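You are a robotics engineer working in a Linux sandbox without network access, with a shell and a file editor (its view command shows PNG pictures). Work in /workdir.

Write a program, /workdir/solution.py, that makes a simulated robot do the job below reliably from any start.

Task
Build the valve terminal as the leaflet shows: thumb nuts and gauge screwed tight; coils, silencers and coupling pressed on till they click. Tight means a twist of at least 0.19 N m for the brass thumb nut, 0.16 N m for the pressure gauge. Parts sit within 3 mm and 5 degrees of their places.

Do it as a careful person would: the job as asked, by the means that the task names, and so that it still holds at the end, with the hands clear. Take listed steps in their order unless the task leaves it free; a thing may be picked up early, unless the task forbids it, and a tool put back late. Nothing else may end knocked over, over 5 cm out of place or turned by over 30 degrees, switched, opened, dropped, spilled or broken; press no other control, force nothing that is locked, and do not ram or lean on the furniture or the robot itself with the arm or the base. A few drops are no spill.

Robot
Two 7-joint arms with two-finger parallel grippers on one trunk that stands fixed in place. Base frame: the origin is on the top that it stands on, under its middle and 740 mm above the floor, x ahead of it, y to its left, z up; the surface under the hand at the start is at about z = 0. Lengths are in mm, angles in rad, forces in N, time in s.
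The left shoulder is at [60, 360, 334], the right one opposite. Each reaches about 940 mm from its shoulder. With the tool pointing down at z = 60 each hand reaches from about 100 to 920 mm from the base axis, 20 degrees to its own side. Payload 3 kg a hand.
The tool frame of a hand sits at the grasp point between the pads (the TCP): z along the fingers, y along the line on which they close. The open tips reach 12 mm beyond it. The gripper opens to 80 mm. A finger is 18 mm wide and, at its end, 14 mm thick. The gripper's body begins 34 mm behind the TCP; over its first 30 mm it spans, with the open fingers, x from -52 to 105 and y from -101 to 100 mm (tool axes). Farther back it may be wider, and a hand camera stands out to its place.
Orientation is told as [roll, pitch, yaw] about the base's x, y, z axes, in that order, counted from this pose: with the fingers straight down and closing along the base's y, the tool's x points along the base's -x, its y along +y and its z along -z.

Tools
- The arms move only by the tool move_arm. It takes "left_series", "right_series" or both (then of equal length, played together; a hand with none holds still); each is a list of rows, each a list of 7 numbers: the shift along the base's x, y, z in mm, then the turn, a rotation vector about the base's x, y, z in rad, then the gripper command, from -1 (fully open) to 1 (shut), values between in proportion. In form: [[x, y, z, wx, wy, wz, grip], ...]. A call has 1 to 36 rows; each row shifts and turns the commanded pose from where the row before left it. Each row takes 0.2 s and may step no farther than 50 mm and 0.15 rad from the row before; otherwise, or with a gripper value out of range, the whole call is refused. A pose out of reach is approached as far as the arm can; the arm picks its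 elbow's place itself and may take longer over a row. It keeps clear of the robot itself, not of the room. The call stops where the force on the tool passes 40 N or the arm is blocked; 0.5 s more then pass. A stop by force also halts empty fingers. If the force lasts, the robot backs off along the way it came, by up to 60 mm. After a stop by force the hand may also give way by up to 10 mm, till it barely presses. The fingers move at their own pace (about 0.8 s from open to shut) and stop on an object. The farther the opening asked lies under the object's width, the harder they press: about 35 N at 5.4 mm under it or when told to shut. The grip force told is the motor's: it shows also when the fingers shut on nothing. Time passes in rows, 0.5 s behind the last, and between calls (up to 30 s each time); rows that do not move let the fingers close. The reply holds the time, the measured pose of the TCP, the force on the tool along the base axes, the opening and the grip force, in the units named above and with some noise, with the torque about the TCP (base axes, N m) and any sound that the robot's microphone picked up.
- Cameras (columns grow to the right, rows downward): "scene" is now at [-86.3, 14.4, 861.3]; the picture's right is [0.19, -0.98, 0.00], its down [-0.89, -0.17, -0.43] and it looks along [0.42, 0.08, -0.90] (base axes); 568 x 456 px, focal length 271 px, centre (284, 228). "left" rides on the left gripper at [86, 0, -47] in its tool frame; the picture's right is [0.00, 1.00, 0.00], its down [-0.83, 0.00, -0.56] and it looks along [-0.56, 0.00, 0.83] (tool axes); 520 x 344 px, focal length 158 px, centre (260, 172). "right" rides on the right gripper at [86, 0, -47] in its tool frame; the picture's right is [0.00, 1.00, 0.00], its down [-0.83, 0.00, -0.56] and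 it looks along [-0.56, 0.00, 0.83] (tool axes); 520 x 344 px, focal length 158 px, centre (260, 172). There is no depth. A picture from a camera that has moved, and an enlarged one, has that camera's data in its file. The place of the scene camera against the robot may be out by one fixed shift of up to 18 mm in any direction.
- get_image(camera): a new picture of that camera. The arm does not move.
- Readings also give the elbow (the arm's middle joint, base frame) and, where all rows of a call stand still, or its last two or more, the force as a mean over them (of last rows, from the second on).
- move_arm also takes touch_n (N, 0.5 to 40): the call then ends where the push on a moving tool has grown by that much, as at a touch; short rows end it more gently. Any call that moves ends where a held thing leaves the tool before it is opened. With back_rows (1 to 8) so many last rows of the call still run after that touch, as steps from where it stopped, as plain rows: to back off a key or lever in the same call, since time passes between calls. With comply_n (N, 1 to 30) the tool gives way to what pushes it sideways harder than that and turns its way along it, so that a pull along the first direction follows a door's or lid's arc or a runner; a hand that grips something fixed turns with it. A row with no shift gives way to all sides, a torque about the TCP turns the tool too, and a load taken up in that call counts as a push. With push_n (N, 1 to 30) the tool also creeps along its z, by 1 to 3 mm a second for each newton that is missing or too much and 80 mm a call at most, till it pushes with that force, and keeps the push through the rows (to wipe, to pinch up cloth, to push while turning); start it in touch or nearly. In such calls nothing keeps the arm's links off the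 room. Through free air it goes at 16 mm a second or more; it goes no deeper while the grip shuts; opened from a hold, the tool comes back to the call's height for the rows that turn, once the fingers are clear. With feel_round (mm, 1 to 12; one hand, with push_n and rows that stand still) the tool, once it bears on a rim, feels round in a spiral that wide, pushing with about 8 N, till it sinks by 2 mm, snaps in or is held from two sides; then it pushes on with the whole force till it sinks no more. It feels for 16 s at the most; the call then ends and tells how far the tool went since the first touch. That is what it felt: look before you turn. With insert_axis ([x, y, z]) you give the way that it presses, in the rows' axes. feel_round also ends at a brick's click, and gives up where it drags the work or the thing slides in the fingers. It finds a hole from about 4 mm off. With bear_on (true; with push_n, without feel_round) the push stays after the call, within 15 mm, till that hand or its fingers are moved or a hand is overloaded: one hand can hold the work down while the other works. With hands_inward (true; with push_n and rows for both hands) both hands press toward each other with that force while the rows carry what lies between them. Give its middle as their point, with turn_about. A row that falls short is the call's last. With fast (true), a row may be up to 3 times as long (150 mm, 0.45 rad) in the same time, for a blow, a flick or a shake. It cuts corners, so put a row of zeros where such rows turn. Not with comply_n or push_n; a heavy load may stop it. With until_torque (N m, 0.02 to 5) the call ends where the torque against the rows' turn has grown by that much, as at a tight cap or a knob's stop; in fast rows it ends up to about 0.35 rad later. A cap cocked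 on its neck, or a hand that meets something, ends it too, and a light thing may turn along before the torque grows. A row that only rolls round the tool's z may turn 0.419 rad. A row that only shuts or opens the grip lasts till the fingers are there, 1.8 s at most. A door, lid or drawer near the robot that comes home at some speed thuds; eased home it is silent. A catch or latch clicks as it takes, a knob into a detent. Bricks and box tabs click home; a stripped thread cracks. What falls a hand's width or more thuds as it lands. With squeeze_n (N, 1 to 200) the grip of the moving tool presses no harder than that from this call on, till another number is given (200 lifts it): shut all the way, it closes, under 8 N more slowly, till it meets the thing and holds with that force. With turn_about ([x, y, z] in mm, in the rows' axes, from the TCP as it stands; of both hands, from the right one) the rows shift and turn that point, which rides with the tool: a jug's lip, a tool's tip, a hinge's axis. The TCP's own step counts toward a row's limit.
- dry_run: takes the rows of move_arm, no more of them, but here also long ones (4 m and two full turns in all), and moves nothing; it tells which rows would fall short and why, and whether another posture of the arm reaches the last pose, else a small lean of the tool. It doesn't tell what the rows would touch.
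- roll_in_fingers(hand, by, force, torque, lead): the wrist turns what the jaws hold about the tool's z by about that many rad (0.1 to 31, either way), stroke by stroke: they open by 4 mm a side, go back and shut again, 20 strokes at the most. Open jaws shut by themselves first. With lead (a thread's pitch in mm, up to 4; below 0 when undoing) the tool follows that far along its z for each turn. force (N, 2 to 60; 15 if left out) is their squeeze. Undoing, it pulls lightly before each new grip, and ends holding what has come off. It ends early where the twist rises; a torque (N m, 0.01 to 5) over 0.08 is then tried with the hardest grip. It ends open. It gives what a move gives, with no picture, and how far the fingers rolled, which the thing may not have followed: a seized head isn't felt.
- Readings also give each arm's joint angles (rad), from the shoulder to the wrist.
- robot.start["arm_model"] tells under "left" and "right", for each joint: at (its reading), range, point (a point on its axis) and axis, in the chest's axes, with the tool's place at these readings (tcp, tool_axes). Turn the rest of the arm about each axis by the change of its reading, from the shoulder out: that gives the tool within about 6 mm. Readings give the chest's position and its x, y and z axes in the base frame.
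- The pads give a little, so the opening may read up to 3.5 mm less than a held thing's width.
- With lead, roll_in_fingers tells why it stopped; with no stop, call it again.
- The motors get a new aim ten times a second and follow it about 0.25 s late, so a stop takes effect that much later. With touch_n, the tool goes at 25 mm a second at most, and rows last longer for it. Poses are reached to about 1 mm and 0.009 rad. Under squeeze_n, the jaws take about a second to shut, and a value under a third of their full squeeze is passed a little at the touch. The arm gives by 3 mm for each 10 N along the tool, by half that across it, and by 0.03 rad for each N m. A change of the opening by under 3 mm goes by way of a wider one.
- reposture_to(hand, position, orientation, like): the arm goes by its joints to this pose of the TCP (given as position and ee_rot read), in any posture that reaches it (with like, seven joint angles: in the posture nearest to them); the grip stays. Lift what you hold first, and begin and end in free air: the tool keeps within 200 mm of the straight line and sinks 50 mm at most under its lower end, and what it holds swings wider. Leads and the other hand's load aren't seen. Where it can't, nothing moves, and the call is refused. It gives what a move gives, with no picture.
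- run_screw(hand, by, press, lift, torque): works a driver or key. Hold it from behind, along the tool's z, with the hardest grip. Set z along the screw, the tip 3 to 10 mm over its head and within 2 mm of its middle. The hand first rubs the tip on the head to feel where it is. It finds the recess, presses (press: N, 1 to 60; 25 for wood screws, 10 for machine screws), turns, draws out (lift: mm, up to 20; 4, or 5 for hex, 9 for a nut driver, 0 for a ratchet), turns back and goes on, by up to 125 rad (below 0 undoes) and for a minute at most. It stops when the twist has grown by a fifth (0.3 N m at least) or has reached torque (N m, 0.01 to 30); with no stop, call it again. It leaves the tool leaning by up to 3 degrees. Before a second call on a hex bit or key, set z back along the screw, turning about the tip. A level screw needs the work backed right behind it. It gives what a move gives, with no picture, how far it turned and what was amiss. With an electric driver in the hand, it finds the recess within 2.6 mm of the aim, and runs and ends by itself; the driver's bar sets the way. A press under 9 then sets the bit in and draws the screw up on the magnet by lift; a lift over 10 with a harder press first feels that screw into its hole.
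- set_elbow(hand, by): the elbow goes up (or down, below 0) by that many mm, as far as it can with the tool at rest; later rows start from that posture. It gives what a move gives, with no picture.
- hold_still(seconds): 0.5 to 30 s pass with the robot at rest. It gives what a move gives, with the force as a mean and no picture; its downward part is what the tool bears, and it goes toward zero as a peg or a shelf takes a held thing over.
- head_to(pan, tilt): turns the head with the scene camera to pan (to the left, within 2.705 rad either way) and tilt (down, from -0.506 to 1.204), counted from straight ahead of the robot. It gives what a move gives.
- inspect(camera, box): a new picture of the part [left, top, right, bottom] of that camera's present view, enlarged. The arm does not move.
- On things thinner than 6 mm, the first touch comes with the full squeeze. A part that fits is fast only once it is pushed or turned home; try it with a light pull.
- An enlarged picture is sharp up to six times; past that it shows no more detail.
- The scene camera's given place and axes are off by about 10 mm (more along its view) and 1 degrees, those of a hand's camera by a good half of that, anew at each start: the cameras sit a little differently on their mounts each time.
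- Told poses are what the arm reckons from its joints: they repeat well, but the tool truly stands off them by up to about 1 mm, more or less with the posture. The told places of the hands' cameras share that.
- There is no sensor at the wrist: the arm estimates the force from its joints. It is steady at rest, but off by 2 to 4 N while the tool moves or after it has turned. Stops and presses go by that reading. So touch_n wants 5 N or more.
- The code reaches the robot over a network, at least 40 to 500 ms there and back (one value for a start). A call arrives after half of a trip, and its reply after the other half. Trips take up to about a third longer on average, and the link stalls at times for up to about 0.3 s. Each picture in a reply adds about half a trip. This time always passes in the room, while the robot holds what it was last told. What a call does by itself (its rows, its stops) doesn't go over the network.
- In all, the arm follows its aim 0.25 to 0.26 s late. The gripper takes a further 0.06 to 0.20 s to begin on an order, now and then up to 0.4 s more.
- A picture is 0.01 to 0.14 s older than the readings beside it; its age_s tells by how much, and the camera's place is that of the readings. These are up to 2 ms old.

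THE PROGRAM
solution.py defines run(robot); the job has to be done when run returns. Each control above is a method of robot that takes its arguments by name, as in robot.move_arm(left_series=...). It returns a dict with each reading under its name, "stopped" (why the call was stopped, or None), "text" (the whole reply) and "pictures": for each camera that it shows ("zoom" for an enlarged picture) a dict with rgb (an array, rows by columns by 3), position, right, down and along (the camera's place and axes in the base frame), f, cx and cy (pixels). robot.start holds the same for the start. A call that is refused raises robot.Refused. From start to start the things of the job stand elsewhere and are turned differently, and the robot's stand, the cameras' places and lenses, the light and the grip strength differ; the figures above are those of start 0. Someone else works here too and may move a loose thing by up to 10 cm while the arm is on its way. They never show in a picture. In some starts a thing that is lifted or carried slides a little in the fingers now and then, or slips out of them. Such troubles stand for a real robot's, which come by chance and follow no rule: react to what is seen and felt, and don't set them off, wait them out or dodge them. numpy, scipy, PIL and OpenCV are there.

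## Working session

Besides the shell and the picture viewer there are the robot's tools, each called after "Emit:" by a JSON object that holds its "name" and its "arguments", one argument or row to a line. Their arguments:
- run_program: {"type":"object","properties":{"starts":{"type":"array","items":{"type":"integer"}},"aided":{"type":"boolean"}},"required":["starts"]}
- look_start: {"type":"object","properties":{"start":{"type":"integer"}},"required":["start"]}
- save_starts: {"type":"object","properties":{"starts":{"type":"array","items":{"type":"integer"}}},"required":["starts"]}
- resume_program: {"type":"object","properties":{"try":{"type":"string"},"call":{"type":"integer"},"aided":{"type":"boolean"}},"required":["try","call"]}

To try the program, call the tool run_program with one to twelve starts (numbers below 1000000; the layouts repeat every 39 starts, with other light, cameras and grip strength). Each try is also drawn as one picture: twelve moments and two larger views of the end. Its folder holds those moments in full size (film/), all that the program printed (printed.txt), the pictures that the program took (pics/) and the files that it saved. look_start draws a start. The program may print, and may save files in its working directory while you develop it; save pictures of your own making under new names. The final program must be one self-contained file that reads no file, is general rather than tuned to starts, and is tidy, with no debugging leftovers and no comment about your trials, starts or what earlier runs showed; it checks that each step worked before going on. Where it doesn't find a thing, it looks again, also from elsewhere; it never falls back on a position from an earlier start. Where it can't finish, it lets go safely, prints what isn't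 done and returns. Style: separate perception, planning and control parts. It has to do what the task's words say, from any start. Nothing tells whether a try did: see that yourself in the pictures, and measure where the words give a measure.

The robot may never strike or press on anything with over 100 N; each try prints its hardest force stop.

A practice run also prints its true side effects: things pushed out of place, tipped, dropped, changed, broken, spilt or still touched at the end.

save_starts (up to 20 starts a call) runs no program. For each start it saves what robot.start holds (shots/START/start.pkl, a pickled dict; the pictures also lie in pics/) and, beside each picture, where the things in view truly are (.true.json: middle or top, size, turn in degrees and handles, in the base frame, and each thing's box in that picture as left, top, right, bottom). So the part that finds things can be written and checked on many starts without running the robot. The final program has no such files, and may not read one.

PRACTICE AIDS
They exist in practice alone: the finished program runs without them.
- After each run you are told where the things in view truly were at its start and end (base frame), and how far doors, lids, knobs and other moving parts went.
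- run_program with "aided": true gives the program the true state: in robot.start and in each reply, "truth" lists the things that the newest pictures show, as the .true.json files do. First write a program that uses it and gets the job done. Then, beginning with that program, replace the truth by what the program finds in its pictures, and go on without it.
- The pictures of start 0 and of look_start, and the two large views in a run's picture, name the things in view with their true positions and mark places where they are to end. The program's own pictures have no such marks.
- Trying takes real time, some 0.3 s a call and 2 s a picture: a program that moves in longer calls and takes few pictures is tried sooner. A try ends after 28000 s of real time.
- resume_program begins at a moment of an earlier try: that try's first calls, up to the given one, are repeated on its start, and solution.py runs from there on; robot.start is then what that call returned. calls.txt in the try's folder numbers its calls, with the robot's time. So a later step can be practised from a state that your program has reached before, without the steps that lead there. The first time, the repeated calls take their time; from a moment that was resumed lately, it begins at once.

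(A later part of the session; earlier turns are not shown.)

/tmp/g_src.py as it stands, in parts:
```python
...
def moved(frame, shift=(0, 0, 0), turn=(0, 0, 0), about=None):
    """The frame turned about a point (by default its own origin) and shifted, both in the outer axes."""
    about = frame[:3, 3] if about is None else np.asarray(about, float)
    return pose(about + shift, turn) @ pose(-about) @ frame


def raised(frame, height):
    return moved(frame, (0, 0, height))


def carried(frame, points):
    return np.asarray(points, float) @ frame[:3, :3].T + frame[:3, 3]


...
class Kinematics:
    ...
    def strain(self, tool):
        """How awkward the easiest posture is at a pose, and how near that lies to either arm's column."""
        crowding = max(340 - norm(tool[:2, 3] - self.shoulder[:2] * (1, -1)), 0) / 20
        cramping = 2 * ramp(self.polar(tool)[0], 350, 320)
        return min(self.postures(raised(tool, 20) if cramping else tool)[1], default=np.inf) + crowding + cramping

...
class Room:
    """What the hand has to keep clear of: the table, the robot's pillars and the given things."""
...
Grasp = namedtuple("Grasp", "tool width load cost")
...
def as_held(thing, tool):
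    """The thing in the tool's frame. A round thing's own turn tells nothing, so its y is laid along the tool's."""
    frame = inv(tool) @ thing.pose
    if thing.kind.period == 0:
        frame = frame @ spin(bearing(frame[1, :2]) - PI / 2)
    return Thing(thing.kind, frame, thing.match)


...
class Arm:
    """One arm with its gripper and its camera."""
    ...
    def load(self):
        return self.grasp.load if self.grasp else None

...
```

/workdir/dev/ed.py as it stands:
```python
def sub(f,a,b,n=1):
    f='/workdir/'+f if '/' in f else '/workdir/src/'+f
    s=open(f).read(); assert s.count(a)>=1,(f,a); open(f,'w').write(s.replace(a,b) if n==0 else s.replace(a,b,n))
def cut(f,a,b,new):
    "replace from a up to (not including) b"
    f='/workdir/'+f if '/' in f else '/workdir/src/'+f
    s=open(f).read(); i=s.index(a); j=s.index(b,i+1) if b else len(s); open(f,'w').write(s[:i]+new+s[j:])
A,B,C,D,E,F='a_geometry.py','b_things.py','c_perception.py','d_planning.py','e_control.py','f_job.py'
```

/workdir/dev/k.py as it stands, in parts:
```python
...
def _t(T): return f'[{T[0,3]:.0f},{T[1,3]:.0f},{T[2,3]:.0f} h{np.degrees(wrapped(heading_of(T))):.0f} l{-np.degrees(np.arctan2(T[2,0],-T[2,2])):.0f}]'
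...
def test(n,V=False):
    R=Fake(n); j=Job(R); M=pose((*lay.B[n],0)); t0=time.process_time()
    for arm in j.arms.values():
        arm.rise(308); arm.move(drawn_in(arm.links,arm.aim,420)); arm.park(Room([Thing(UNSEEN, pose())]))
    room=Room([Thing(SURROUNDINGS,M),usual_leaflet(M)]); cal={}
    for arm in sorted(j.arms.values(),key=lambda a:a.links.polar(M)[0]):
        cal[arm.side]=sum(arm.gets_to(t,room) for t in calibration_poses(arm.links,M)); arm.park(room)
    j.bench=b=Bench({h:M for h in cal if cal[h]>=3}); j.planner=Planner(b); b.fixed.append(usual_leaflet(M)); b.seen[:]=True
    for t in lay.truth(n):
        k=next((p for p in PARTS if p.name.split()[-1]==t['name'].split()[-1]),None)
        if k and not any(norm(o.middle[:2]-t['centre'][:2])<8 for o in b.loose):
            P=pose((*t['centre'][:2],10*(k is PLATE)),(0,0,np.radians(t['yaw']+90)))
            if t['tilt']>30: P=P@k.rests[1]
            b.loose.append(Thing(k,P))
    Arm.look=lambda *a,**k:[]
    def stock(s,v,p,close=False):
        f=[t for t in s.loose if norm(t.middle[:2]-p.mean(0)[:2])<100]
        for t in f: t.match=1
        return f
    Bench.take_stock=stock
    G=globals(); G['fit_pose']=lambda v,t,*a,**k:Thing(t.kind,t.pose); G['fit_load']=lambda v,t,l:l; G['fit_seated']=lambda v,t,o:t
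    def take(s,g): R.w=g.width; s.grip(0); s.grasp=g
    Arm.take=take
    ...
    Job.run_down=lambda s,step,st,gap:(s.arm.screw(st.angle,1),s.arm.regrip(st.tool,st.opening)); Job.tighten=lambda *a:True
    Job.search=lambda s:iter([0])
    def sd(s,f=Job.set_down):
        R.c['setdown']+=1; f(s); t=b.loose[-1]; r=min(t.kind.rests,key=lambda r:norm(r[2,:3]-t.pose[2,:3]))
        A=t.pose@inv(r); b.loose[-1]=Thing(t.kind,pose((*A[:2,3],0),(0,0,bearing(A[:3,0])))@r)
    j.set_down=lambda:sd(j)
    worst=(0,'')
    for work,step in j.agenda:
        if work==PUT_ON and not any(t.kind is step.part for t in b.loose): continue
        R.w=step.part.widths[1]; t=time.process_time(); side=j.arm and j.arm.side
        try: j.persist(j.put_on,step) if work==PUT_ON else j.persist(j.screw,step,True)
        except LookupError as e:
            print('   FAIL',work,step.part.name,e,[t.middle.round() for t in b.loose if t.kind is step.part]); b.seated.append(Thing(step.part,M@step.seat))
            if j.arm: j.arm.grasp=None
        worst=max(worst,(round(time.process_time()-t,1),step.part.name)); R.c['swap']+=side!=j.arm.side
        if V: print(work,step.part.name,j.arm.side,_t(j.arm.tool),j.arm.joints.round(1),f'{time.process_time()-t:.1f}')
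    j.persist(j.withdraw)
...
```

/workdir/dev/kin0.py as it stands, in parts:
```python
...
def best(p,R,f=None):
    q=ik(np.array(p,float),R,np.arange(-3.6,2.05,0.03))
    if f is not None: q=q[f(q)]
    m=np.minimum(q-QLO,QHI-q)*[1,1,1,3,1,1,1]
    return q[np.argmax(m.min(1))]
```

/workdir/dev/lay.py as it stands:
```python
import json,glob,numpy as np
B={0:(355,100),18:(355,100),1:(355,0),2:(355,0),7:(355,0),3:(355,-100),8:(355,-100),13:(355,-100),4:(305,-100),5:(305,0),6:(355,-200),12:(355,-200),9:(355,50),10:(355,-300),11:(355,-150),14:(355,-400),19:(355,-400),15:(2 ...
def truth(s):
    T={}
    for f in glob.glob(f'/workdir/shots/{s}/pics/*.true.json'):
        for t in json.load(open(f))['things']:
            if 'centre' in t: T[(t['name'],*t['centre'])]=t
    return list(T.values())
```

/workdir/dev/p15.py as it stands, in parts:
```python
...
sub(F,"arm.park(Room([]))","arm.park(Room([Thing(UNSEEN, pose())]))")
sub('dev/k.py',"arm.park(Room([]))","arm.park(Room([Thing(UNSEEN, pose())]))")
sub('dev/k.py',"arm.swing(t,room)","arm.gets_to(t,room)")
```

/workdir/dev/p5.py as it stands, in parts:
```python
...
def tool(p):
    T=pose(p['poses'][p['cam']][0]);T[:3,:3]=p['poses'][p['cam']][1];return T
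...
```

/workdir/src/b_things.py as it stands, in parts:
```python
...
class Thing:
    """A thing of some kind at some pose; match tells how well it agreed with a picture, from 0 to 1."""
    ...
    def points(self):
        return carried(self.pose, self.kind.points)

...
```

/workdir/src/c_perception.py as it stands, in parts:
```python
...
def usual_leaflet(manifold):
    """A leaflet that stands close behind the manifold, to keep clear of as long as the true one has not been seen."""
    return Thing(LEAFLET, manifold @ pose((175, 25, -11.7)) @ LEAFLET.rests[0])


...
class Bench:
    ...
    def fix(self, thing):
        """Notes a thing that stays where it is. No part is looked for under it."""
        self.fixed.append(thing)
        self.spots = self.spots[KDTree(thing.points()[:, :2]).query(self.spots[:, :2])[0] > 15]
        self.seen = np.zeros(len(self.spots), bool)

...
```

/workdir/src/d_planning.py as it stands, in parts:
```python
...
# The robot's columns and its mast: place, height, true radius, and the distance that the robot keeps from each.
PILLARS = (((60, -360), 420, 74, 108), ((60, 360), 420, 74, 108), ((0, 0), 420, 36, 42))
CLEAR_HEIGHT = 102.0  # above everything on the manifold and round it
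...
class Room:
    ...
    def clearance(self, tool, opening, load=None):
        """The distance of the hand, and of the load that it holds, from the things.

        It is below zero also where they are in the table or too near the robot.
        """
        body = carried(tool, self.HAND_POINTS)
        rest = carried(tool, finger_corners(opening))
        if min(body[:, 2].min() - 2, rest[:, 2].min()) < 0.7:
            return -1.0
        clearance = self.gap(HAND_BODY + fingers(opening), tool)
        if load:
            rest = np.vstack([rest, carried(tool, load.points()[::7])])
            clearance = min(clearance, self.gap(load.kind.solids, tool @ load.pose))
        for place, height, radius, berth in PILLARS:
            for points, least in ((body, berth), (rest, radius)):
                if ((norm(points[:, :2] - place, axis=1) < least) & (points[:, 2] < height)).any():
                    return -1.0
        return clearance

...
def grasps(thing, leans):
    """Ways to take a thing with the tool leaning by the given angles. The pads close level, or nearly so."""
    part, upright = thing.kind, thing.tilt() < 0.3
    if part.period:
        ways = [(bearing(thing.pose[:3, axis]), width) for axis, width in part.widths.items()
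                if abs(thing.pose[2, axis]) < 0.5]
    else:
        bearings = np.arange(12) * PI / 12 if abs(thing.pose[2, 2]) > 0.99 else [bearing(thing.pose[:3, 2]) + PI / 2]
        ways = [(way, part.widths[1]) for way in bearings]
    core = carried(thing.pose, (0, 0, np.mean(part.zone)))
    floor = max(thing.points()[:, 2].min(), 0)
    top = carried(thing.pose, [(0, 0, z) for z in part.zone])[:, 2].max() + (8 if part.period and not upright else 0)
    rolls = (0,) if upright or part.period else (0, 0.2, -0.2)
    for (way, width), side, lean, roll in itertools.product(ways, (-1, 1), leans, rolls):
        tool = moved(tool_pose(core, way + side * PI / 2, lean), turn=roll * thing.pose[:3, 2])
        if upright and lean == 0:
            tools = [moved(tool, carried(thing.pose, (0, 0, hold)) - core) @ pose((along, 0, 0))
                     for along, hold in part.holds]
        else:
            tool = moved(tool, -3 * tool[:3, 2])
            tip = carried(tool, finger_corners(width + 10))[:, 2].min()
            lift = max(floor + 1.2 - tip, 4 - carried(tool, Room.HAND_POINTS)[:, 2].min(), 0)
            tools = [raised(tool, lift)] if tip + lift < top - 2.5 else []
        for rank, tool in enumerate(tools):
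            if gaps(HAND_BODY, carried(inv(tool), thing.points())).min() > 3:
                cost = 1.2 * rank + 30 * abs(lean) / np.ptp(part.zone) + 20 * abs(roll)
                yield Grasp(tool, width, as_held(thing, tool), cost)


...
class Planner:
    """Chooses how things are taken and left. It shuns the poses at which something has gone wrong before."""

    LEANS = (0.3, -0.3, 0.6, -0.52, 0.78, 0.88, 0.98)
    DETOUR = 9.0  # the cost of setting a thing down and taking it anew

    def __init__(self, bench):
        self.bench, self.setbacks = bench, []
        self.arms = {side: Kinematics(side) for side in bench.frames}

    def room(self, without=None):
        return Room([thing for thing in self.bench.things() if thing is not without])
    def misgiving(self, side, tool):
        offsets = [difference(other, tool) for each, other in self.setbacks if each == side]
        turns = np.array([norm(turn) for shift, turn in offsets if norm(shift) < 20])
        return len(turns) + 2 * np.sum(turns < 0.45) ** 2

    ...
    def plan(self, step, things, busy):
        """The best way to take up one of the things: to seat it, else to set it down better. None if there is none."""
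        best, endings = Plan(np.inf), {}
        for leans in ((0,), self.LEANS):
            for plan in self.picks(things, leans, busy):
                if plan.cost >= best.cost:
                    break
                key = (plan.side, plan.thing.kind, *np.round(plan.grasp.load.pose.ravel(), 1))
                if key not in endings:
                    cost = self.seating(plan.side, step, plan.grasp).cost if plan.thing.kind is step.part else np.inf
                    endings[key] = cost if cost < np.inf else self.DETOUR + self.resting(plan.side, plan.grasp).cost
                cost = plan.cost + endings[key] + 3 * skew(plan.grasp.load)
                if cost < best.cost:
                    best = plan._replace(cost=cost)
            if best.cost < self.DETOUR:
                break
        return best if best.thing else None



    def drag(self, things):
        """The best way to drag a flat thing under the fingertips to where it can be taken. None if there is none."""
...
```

```bash
cd /workdir/dev && export OMP_NUM_THREADS=1 OPENBLAS_NUM_THREADS=1 && cat > e1.py <<'E'
from ed import *
sub(D,'420, 74, 108), ((60, 360), 420, 74, 108)','420, 74, 101), ((60, 360), 420, 74, 101)')
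sub(D,'min(body[:, 2].min() - 2, rest','min(body[:, 2].min() - 1, rest')
sub(D,'''                if ((norm(points[:, :2] - place, axis=1) < least) & (points[:, 2] < height)).any():
                    return -1.0
''','''                spare = norm(points[points[:, 2] < height, :2] - place, axis=1).min(initial=np.inf) - least
                clearance = min(clearance, spare + 6 if spare > 0 else -1.0)
''')
sub(D,'''        if upright and lean == 0:
            tools''','''        cost = 30 * abs(lean) / np.ptp(part.zone) + 20 * abs(roll)
        if upright and lean == 0:
            tools''')
sub(D,'''            tool = moved(tool, -3 * tool[:3, 2])
''','''            tool = moved(tool, -(3 if lean < 0.8 else 6) * tool[:3, 2])
''')
sub(D,'''4 - carried(tool, Room.HAND_POINTS)[:, 2].min(), 0)
            tools = [raised(tool, lift)] if tip + lift < top - 2.5 else []
''','''2.5 - carried(tool, Room.HAND_POINTS)[:, 2].min(), 0)
            tools = [raised(tool, lift)] if tip + lift < top - 2.5 else []
            cost += max(tip + lift + 7 - top, 0)
''')
sub(D,'''                cost = 1.2 * rank + 30 * abs(lean) / np.ptp(part.zone) + 20 * abs(roll)
                yield Grasp(tool, width, as_held(thing, tool), cost)''','''                yield Grasp(tool, width, as_held(thing, tool), cost + 1.2 * rank)''')
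sub(D,'0.88, 0.98)','0.88, 0.98, 1.05)')
sub(D,'return len(turns) + 2 * np.sum(turns < 0.45) ** 2','return len(turns) + 2 * np.sum(turns < 0.45) ** 2 + 2 * np.sum(turns < 0.04)')
sub(D,'''        return best if best.thing else None



''','''        return best if best.thing else None

''')
sub('dev/k.py','''    Arm.look=''','''    import os
    if os.path.exists(f'/tmp/bench_{n}.pkl'):
        class U(pickle.Unpickler):
            def persistent_load(s,n): return globals()[n]
        o=U(open(f'/tmp/bench_{n}.pkl','rb')).load(); b.loose,b.keep_out,b.fixed[1]=[t for t in o.loose if t.match>.62],o.keep_out,o.fixed[1]
    Arm.look=''')
sub('dev/k.py','b.fixed.append(usual_leaflet(M))','b.fix(usual_leaflet(M))')
sub('dev/k.py','''for t in b.loose): continue''','''for t in b.loose): b.seated.append(Thing(step.part,M@step.seat)); continue''')
E
python e1.py; mkdir -p /workdir/dev/benches; cp /tmp/bench_*.pkl benches/; (timeout 560 python k.py 4 5 12 8 9 2 0 >/tmp/o1 2>&1 & timeout 560 python k.py 10 11 13 14 15 16 19 >/tmp/o2 2>&1; wait); cat /tmp/o1 /tmp/o2 | cut -c1-200 | uniq -c
```

```text
      1 4 (305, -100) {'right': 5, 'left': 5} t695 cpu35 (4.4, 'seal plate') {'rep': 104, 'swap': 5, 'setdown': 2}
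      1 trying again: the left arm finds no way to [230. 322. 115.]
      1 trying again: the left arm finds no way to [230. 367. 115.]
      2 trying again: the left arm finds no way to [230. 432. 132.]
      3 trying again: the left arm finds no way to [131. 201. 125.]
      1 5 (305, 0) {'right': 5, 'left': 5} t809 cpu51 (7.0, 'seal plate') {'rep': 134, 'swap': 6, 'setdown': 3}
      1 trying again: the left arm finds no way to [103. 192. 124.]
      1 12 (355, -200) {'right': 5, 'left': 5} t732 cpu30 (4.0, 'silencer') {'rep': 128, 'swap': 10}
      3 trying again: the right arm finds no way to [ 215. -360.  118.]
      1 8 (355, -100) {'right': 5, 'left': 5} t602 cpu28 (4.9, 'thumb nut') {'rep': 78, 'swap': 6}
      1 trying again: the right arm finds no way to [ 174. -273.  117.]
      1 9 (355, 50) {'left': 5, 'right': 5} t739 cpu43 (7.1, 'thumb nut') {'rep': 139, 'swap': 6, 'setdown': 1}
      1 2 (355, 0) {'right': 5, 'left': 5} t553 cpu23 (6.9, 'valve coil') {'rep': 62, 'swap': 1}
      1 trying again: the right arm finds no way to [  99. -226.  138.]
      1 0 (355, 100) {'left': 5, 'right': 5} t640 cpu32 (6.1, 'valve coil') {'rep': 75, 'swap': 4, 'setdown': 1}
      1 trying again: the right arm finds no way to [ 339. -408.  114.]
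      1 trying again: the right arm fell short of [ 368. -278.  103.]
      1    FAIL put on valve coil no valve coil was found that the hands can take [array([ 441., -281.,   13.])]
      1 trying again: the right arm finds no way to [ 185. -277.  138.]
      1 trying again: the right arm finds no way to [ 186. -277.  138.]
      1 10 (355, -300) {'right': 5, 'left': 5} t806 cpu47 (9.8, 'silencer') {'rep': 172, 'swap': 11}
      1 11 (355, -150) {'right': 5, 'left': 5} t642 cpu19 (2.9, 'thumb nut') {'rep': 102, 'swap': 7}
      2 trying again: the left arm finds no way to [118. 182. 124.]
      1 13 (355, -100) {'right': 5, 'left': 5} t654 cpu34 (6.7, 'blanking block') {'rep': 93, 'swap': 7, 'setdown': 1}
      1 trying again: the right arm finds no way to [ 119. -182.  124.]
      1 trying again: the right arm fell short of [ 119. -181.   50.]
      2 trying again: the right arm fell short of [ 135. -106.   22.]
      3 trying again: the right arm finds no way to [ 208. -448.  118.]
      5 trying again: the right arm finds no way to [ 211. -247.  125.]
      1 trying again: the right arm finds no way to [ 287. -430.  114.]
      1 14 (355, -400) {'right': 5, 'left': 5} t957 cpu101 (23.8, 'valve coil') {'rep': 216, 'swap': 8, 'setdown': 3}
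      2 trying again: the left arm finds no way to [180. 216. 114.]
      2 trying again: the left arm finds no way to [ 37. 189. 124.]
      1 trying again: the right arm finds no way to [ 233. -330.  118.]
      2 trying again: the right arm finds no way to [ 187. -240.  143.]
      1    FAIL put on silencer too many attempts have failed [array([ 391., -613.,   22.])]
      1 15 (255, -150) {'right': 5, 'left': 5} t948 cpu127 (76.5, 'silencer') {'rep': 124, 'swap': 6, 'setdown': 18}
      1 trying again: the left arm finds no way to [223. 315. 114.]
      1 trying again: the left arm finds no way to [ -6. 157. 124.]
      1 16 (305, -50) {'right': 5, 'left': 5} t715 cpu49 (7.6, 'blanking block') {'rep': 113, 'swap': 5, 'setdown': 3}
      3 trying again: the right arm finds no way to [ 219. -424.  118.]
      1 trying again: the right arm fell short of [ 453. -378.   23.]
      1 trying again: the right arm finds no way to [ 287. -430.  114.]
      1 19 (355, -400) {'right': 5, 'left': 5} t832 cpu68 (17.3, 'valve coil') {'rep': 156, 'swap': 6, 'setdown': 3}
```

```bash
cd /workdir/dev && export OMP_NUM_THREADS=1 OPENBLAS_NUM_THREADS=1 && cat t22.py
```

```text
import k
from k import *
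from k import _t
def w(cls,name):
    f=getattr(cls,name)
    def g(s,*a,**kw):
        t=time.process_time()
        try: r=f(s,*a,**kw)
        except Mishap as e: r=e
        print('  ',name,s.side,_t(a[0]) if a[0].ndim==2 else a[0].round(2),'->',r,_t(s.tool),s.joints.round(2),f'{time.process_time()-t:.1f}',flush=True)
        if isinstance(r,Mishap):
            N[0]+=1
            if N[0]>int(sys.argv[2]): raise SystemExit
            raise r
        return r
    setattr(cls,name,g)
N=[0]
for n in ('swing','reposture','move','settle','travel'): w(Arm,n)
test(int(sys.argv[1]),True)
```

```bash
cd /workdir/dev && export OMP_NUM_THREADS=1 OPENBLAS_NUM_THREADS=1 && cat > t39.py <<'E'
# log only failing travels
import k
from k import *
from k import _t
L=[]
def w(name):
    f=getattr(Arm,name)
    def g(s,*a,**kw):
        r=f(s,*a,**kw); L.append(f'{name[:3]}{int(r)}'+(str(a[0].round(1)) if name=='reposture' else '')); return r
    setattr(Arm,name,g)
for n in ('swing','reposture'): w(n)
def tr(s,goal,room,then,f=Arm.travel):
    L.clear(); q=s.joints; T=s.tool
    try: f(s,goal,room,then)
    except Mishap:
        print('   from',_t(T),q.round(1),'to',_t(goal),[_t(x) for x in then][-1:],len(then),s.load and s.load.kind.name,'strain',round(s.links.strain(then[-1]),1),*L,flush=True); raise
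Arm.travel=tr
def fo(s,tools,f=Arm.follow,**o):
    T,q=s.tool,s.joints
    try: f(s,tools,**o)
    except Mishap: print('   short',sys._getframe(1).f_code.co_name,sys._getframe(2).f_code.co_name,_t(T),q.round(2),'->',_t(tools[-1]),_t(s.tool),s.joints.round(2)); raise
Arm.follow=fo
for n in sys.argv[1:]: test(int(n))
E
(timeout 560 python t39.py 5 8 9 13 16 19 >/tmp/o1 2>&1 & timeout 560 python t39.py 14 15 >/tmp/o2 2>&1; wait); cat /tmp/o1 /tmp/o2 | grep -v "^trying" | sed 's/  */ /g' | cut -c1-260
```

```text
 from [305,22,114 h90 l0] [-0.3 0.2 1.2 2.7 -0.5 0.4 -3.4] to [230,322,115 h178 l0] ['[230,322,23 h178 l0]'] 1 None strain 4.5 swi0
 from [305,22,114 h90 l0] [-0.3 0.2 1.2 2.7 -0.5 0.4 -3.4] to [230,367,115 h179 l0] ['[230,367,23 h179 l0]'] 1 None strain 4.6 swi0
 from [305,22,114 h-90 l0] [ 0.9 0.1 0.1 2.7 -0. 0.4 -0.6] to [230,432,132 h-149 l0] ['[230,432,30 h-149 l0]'] 1 None strain 4.3 swi0
 from [305,22,114 h-90 l0] [ 0.9 0.1 0.1 2.7 -0. 0.4 -0.6] to [230,432,132 h-149 l0] ['[230,432,30 h-149 l0]'] 1 None strain 4.3 swi0
 from [-233,698,325 h132 l-1] [-2.6 -0.3 0.3 2.4 0.1 1. -0.1] to [131,201,125 h150 l0] ['[131,201,23 h150 l0]'] 1 None strain 4.4
 from [-233,698,325 h132 l-1] [-2.6 -0.3 0.3 2.4 0.1 1. -0.1] to [131,201,125 h75 l0] ['[131,201,23 h75 l0]'] 1 None strain 4.5
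 from [-233,698,325 h132 l-1] [-2.6 -0.3 0.3 2.4 0.1 1. -0.1] to [131,201,125 h120 l0] ['[131,201,23 h120 l0]'] 1 None strain 4.5
 short move rise [313,-319,36 h-120 l0] [ 1.29 0.28 -0.73 2.92 1.54 0.19 1.14] -> [313,-319,138 h-117 l10] [313,-319,109 h-116 l-0] [ 0.98 -0.23 -1.01 2.9 0.02 0.79 2.02]
 short move rise [313,-319,109 h-116 l-0] [ 0.98 -0.23 -1.01 2.9 0.02 0.79 2.02] -> [313,-319,137 h-115 l0] [313,-319,126 h-116 l1] [ 0.95 -0.27 -0.99 2.85 -0.01 0.92 2.06]
5 (305, 0) {'right': 5, 'left': 5} t794 cpu61 (6.9, 'blanking block') {'rep': 128, 'swap': 6, 'setdown': 3}
 from [339,-5,114 h-90 l-0] [ 0.2 0.2 0.7 2.6 -0.3 0.4 -3.6] to [215,-360,118 h-180 l0] ['[215,-360,16 h-180 l0]'] 1 None strain 5.1 swi0
 from [339,-5,114 h-90 l-0] [ 0.2 0.2 0.7 2.6 -0.3 0.4 -3.6] to [215,-360,118 h-150 l0] ['[215,-360,16 h-150 l0]'] 1 None strain 5.0 swi0
 from [339,8,114 h-144 l0] [ 0.3 0.2 0.6 2.5 -0.3 0.5 -2.6] to [215,-360,118 h150 l0] ['[215,-360,16 h150 l0]'] 1 None strain 5.1 swi0
8 (355, -100) {'right': 5, 'left': 5} t604 cpu32 (5.6, 'thumb nut') {'rep': 79, 'swap': 6}
 short move rise [285,250,19 h83 l-0] [ 0.53 0.32 0.24 2.8 1.89 -0.08 0.31] -> [285,250,114 h83 l0] [285,250,23 h83 l-0] [ 0.5 0.31 0.27 2.82 1.87 -0.09 0.34]
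 short move rise [285,250,23 h83 l-0] [ 0.5 0.31 0.27 2.82 1.87 -0.09 0.34] -> [285,250,114 h83 l0] [285,250,27 h83 l-0] [ 0.43 0.3 0.34 2.84 1.81 -0.1 0.4 ]
 from [339,158,114 h-133 l0] [ 0.3 0.6 0.8 2. -0.7 0.8 -2.4] to [174,-273,117 h-135 l17] ['[174,-273,15 h-135 l17]'] 1 None strain 4.6 swi0 rep1[ 2.5 0.3 -1.9 2.9 -2.8 -0.5 -0.4] swi0 rep1[-1.2 0.2 1.9 2.9 2.8 -0.5 0.3] swi0
9 (355, 50) {'left': 5, 'right': 5} t746 cpu47 (8.2, 'thumb nut') {'rep': 142, 'swap': 6, 'setdown': 1}
 from [355,-78,114 h-90 l0] [ 0.7 0.3 0.3 2.3 -0.2 0.5 -0.5] to [118,182,124 h161 l0] ['[118,182,22 h161 l0]'] 1 None strain 4.1 swi0
 from [355,-78,114 h-90 l0] [ 0.7 0.3 0.3 2.3 -0.2 0.5 -0.5] to [118,182,124 h-19 l0] ['[118,182,22 h-19 l0]'] 1 None strain 4.2 swi0
13 (355, -100) {'right': 5, 'left': 5} t661 cpu37 (7.7, 'blanking block') {'rep': 96, 'swap': 7, 'setdown': 1}
 from [305,-72,114 h-90 l-0] [ 0.3 0.3 0.7 2.4 -0.4 0.5 -0.2] to [223,315,114 h176 l0] ['[223,315,20 h176 l0]'] 1 None strain 4.6 swi0
 short settle lower [-6,157,48 h115 l-0] [ 1.55 0.22 0.64 2.87 2.18 -0.16 2. ] -> [-6,157,22 h115 l0] [-6,157,44 h115 l-0] [ 1.65 0.22 0.55 2.87 2.14 -0.14 2.05]
16 (305, -50) {'right': 5, 'left': 5} t754 cpu53 (8.6, 'valve coil') {'rep': 126, 'swap': 5, 'setdown': 3}
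 from [-233,-698,325 h-132 l-1] [-2.6 -0.3 0.3 2.4 0.1 1. -0.1] to [219,-424,118 h-165 l0] ['[219,-424,15 h-165 l0]'] 1 None strain 4.4
 from [-233,-698,325 h-132 l-1] [-2.6 -0.3 0.3 2.4 0.1 1. -0.1] to [219,-424,118 h135 l0] ['[219,-424,15 h135 l0]'] 1 None strain 4.5
 from [-233,-698,325 h-132 l-1] [-2.6 -0.3 0.3 2.4 0.1 1. -0.1] to [219,-424,118 h165 l0] ['[219,-424,15 h165 l0]'] 1 None strain 4.5
 short settle lower [453,-378,35 h165 l0] [-2.36 -0.42 2.52 2.63 0.96 0.29 -3.62] -> [453,-378,23 h165 l0] [453,-378,35 h165 l0] [-2.36 -0.42 2.52 2.63 0.96 0.29 -3.62]
 from [287,-430,114 h158 l0] [ 0.9 0.2 -1.3 2.7 -2.7 -0.4 -0.4] to [287,-430,114 h-101 l0] ['[287,-430,58 h11 l0]'] 4 None strain 4.7 swi0
19 (355, -400) {'right': 5, 'left': 5} t822 cpu65 (15.9, 'valve coil') {'rep': 152, 'swap': 6, 'setdown': 3}
 from [355,-378,123 h90 l-6] [ 1. -0.5 -1.2 2.9 -0.8 0.8 -1. ] to [119,-182,124 h-85 l0] ['[119,-182,22 h-85 l0]'] 1 None strain 4.2 swi0
 short move fetch [119,-181,119 h95 l-7] [ 0. 0.11 1.4 2.78 2.84 -0.48 -3.12] -> [119,-181,50 h95 l-17] [119,-181,117 h95 l-12] [ 0.36 0.19 1.08 2.74 2.75 -0.56 -2.98]
 short settle lower [135,-106,97 h-110 l9] [ 2.84 1.36 -1.54 2.85 1.54 1.9 1.86] -> [135,-106,22 h-107 l0] [135,-106,97 h-110 l9] [ 2.84 1.36 -1.54 2.85 1.54 1.9 1.86]
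 short settle lower [135,-106,76 h73 l-20] [ 1.96 -0.02 -0.67 2.9 -0.1 0.62 0.12] -> [135,-106,22 h73 l0] [135,-106,57 h73 l-13] [ 1.97 0.04 -0.66 2.97 -0.02 0.37 0.05]
 from [339,-495,117 h90 l-1] [ 0.6 -0.5 -1.3 2.9 -1. 0.7 -1.3] to [208,-448,118 h-180 l0] ['[208,-448,16 h-180 l0]'] 1 None strain 4.4 swi0
 from [339,-495,117 h90 l-1] [ 0.6 -0.5 -1.3 2.9 -1. 0.7 -1.3] to [208,-448,118 h120 l0] ['[208,-448,16 h120 l0]'] 1 None strain 4.4 swi0
 from [339,-495,117 h90 l-1] [ 0.6 -0.5 -1.3 2.9 -1. 0.7 -1.3] to [208,-448,118 h150 l0] ['[208,-448,16 h150 l0]'] 1 None strain 4.5 swi0
 from [369,-378,120 h45 l-1] [-1.1 -0.4 1.2 2.9 0.8 0.7 -1.4] to [211,-247,125 h165 l0] ['[211,-247,23 h165 l0]'] 1 None strain 4.1 swi0
 from [369,-378,120 h45 l-1] [-1.1 -0.4 1.2 2.9 0.8 0.7 -1.4] to [211,-247,125 h-105 l0] ['[211,-247,23 h-105 l0]'] 1 None strain 4.1 swi0
 from [369,-378,120 h45 l-1] [-1.1 -0.4 1.2 2.9 0.8 0.7 -1.4] to [211,-247,125 h-165 l0] ['[211,-247,23 h-165 l0]'] 1 None strain 4.1 swi0
 from [369,-378,120 h45 l-1] [-1.1 -0.4 1.2 2.9 0.8 0.7 -1.4] to [211,-247,125 h-135 l0] ['[211,-247,23 h-135 l0]'] 1 None strain 4.2 swi0
 from [369,-378,120 h45 l-1] [-1.1 -0.4 1.2 2.9 0.8 0.7 -1.4] to [211,-247,125 h-15 l0] ['[211,-247,23 h-15 l0]'] 1 None strain 4.2 swi0
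 from [369,-466,117 h-0 l-7] [ 0.2 -0.1 -0.5 2.9 -0.2 0.5 -0.2] to [287,-430,114 h-101 l0] ['[287,-430,58 h11 l0]'] 4 None strain 4.7 swi0
14 (355, -400) {'right': 5, 'left': 5} t960 cpu107 (29.5, 'valve coil') {'rep': 217, 'swap': 8, 'setdown': 3}
 from [255,-172,114 h-90 l0] [ 1.2 0.4 0. 2.2 -0. 0.6 -0.3] to [180,216,114 h90 l0] ['[180,216,20 h90 l0]'] 1 None strain 4.1 swi0
 from [255,-172,114 h-90 l0] [ 1.2 0.4 0. 2.2 -0. 0.6 -0.3] to [180,216,114 h-90 l0] ['[180,216,20 h-90 l0]'] 1 None strain 4.2 swi0
 from [255,-128,114 h-90 l0] [ 0.9 0.3 0.3 2.3 -0.2 0.5 -0.3] to [37,189,124 h38 l0] ['[37,189,22 h38 l0]'] 1 None strain 4.5 swi0
 from [255,-128,114 h-90 l0] [ 0.9 0.3 0.3 2.3 -0.2 0.5 -0.3] to [37,189,124 h-142 l0] ['[37,189,22 h-142 l0]'] 1 None strain 4.7 swi0
 from [239,-42,114 h-144 l-0] [ 1.8 -0.1 -0.8 2.8 -0.1 0.4 -2.6] to [233,-330,118 h-135 l0] ['[233,-330,16 h-135 l0]'] 1 None strain 4.3 swi0
 from [391,-613,143 h-30 l-0] [-0.2 -0. -0.5 2.7 -0. 0.5 -0.1] to [187,-240,143 h-180 l-0] ['[187,-240,57 h-180 l-0]'] 2 silencer strain 5.2 swi0
 from [391,-613,143 h-30 l-0] [-0.2 -0. -0.5 2.7 -0. 0.5 -0.1] to [187,-240,143 h0 l-0] ['[187,-240,57 h0 l-0]'] 2 silencer strain 5.3 swi0
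 FAIL put on silencer too many attempts have failed [array([ 391., -613., 22.])]
15 (255, -150) {'right': 5, 'left': 5} t945 cpu137 (79.8, 'silencer') {'rep': 123, 'swap': 6, 'setdown': 18}
```

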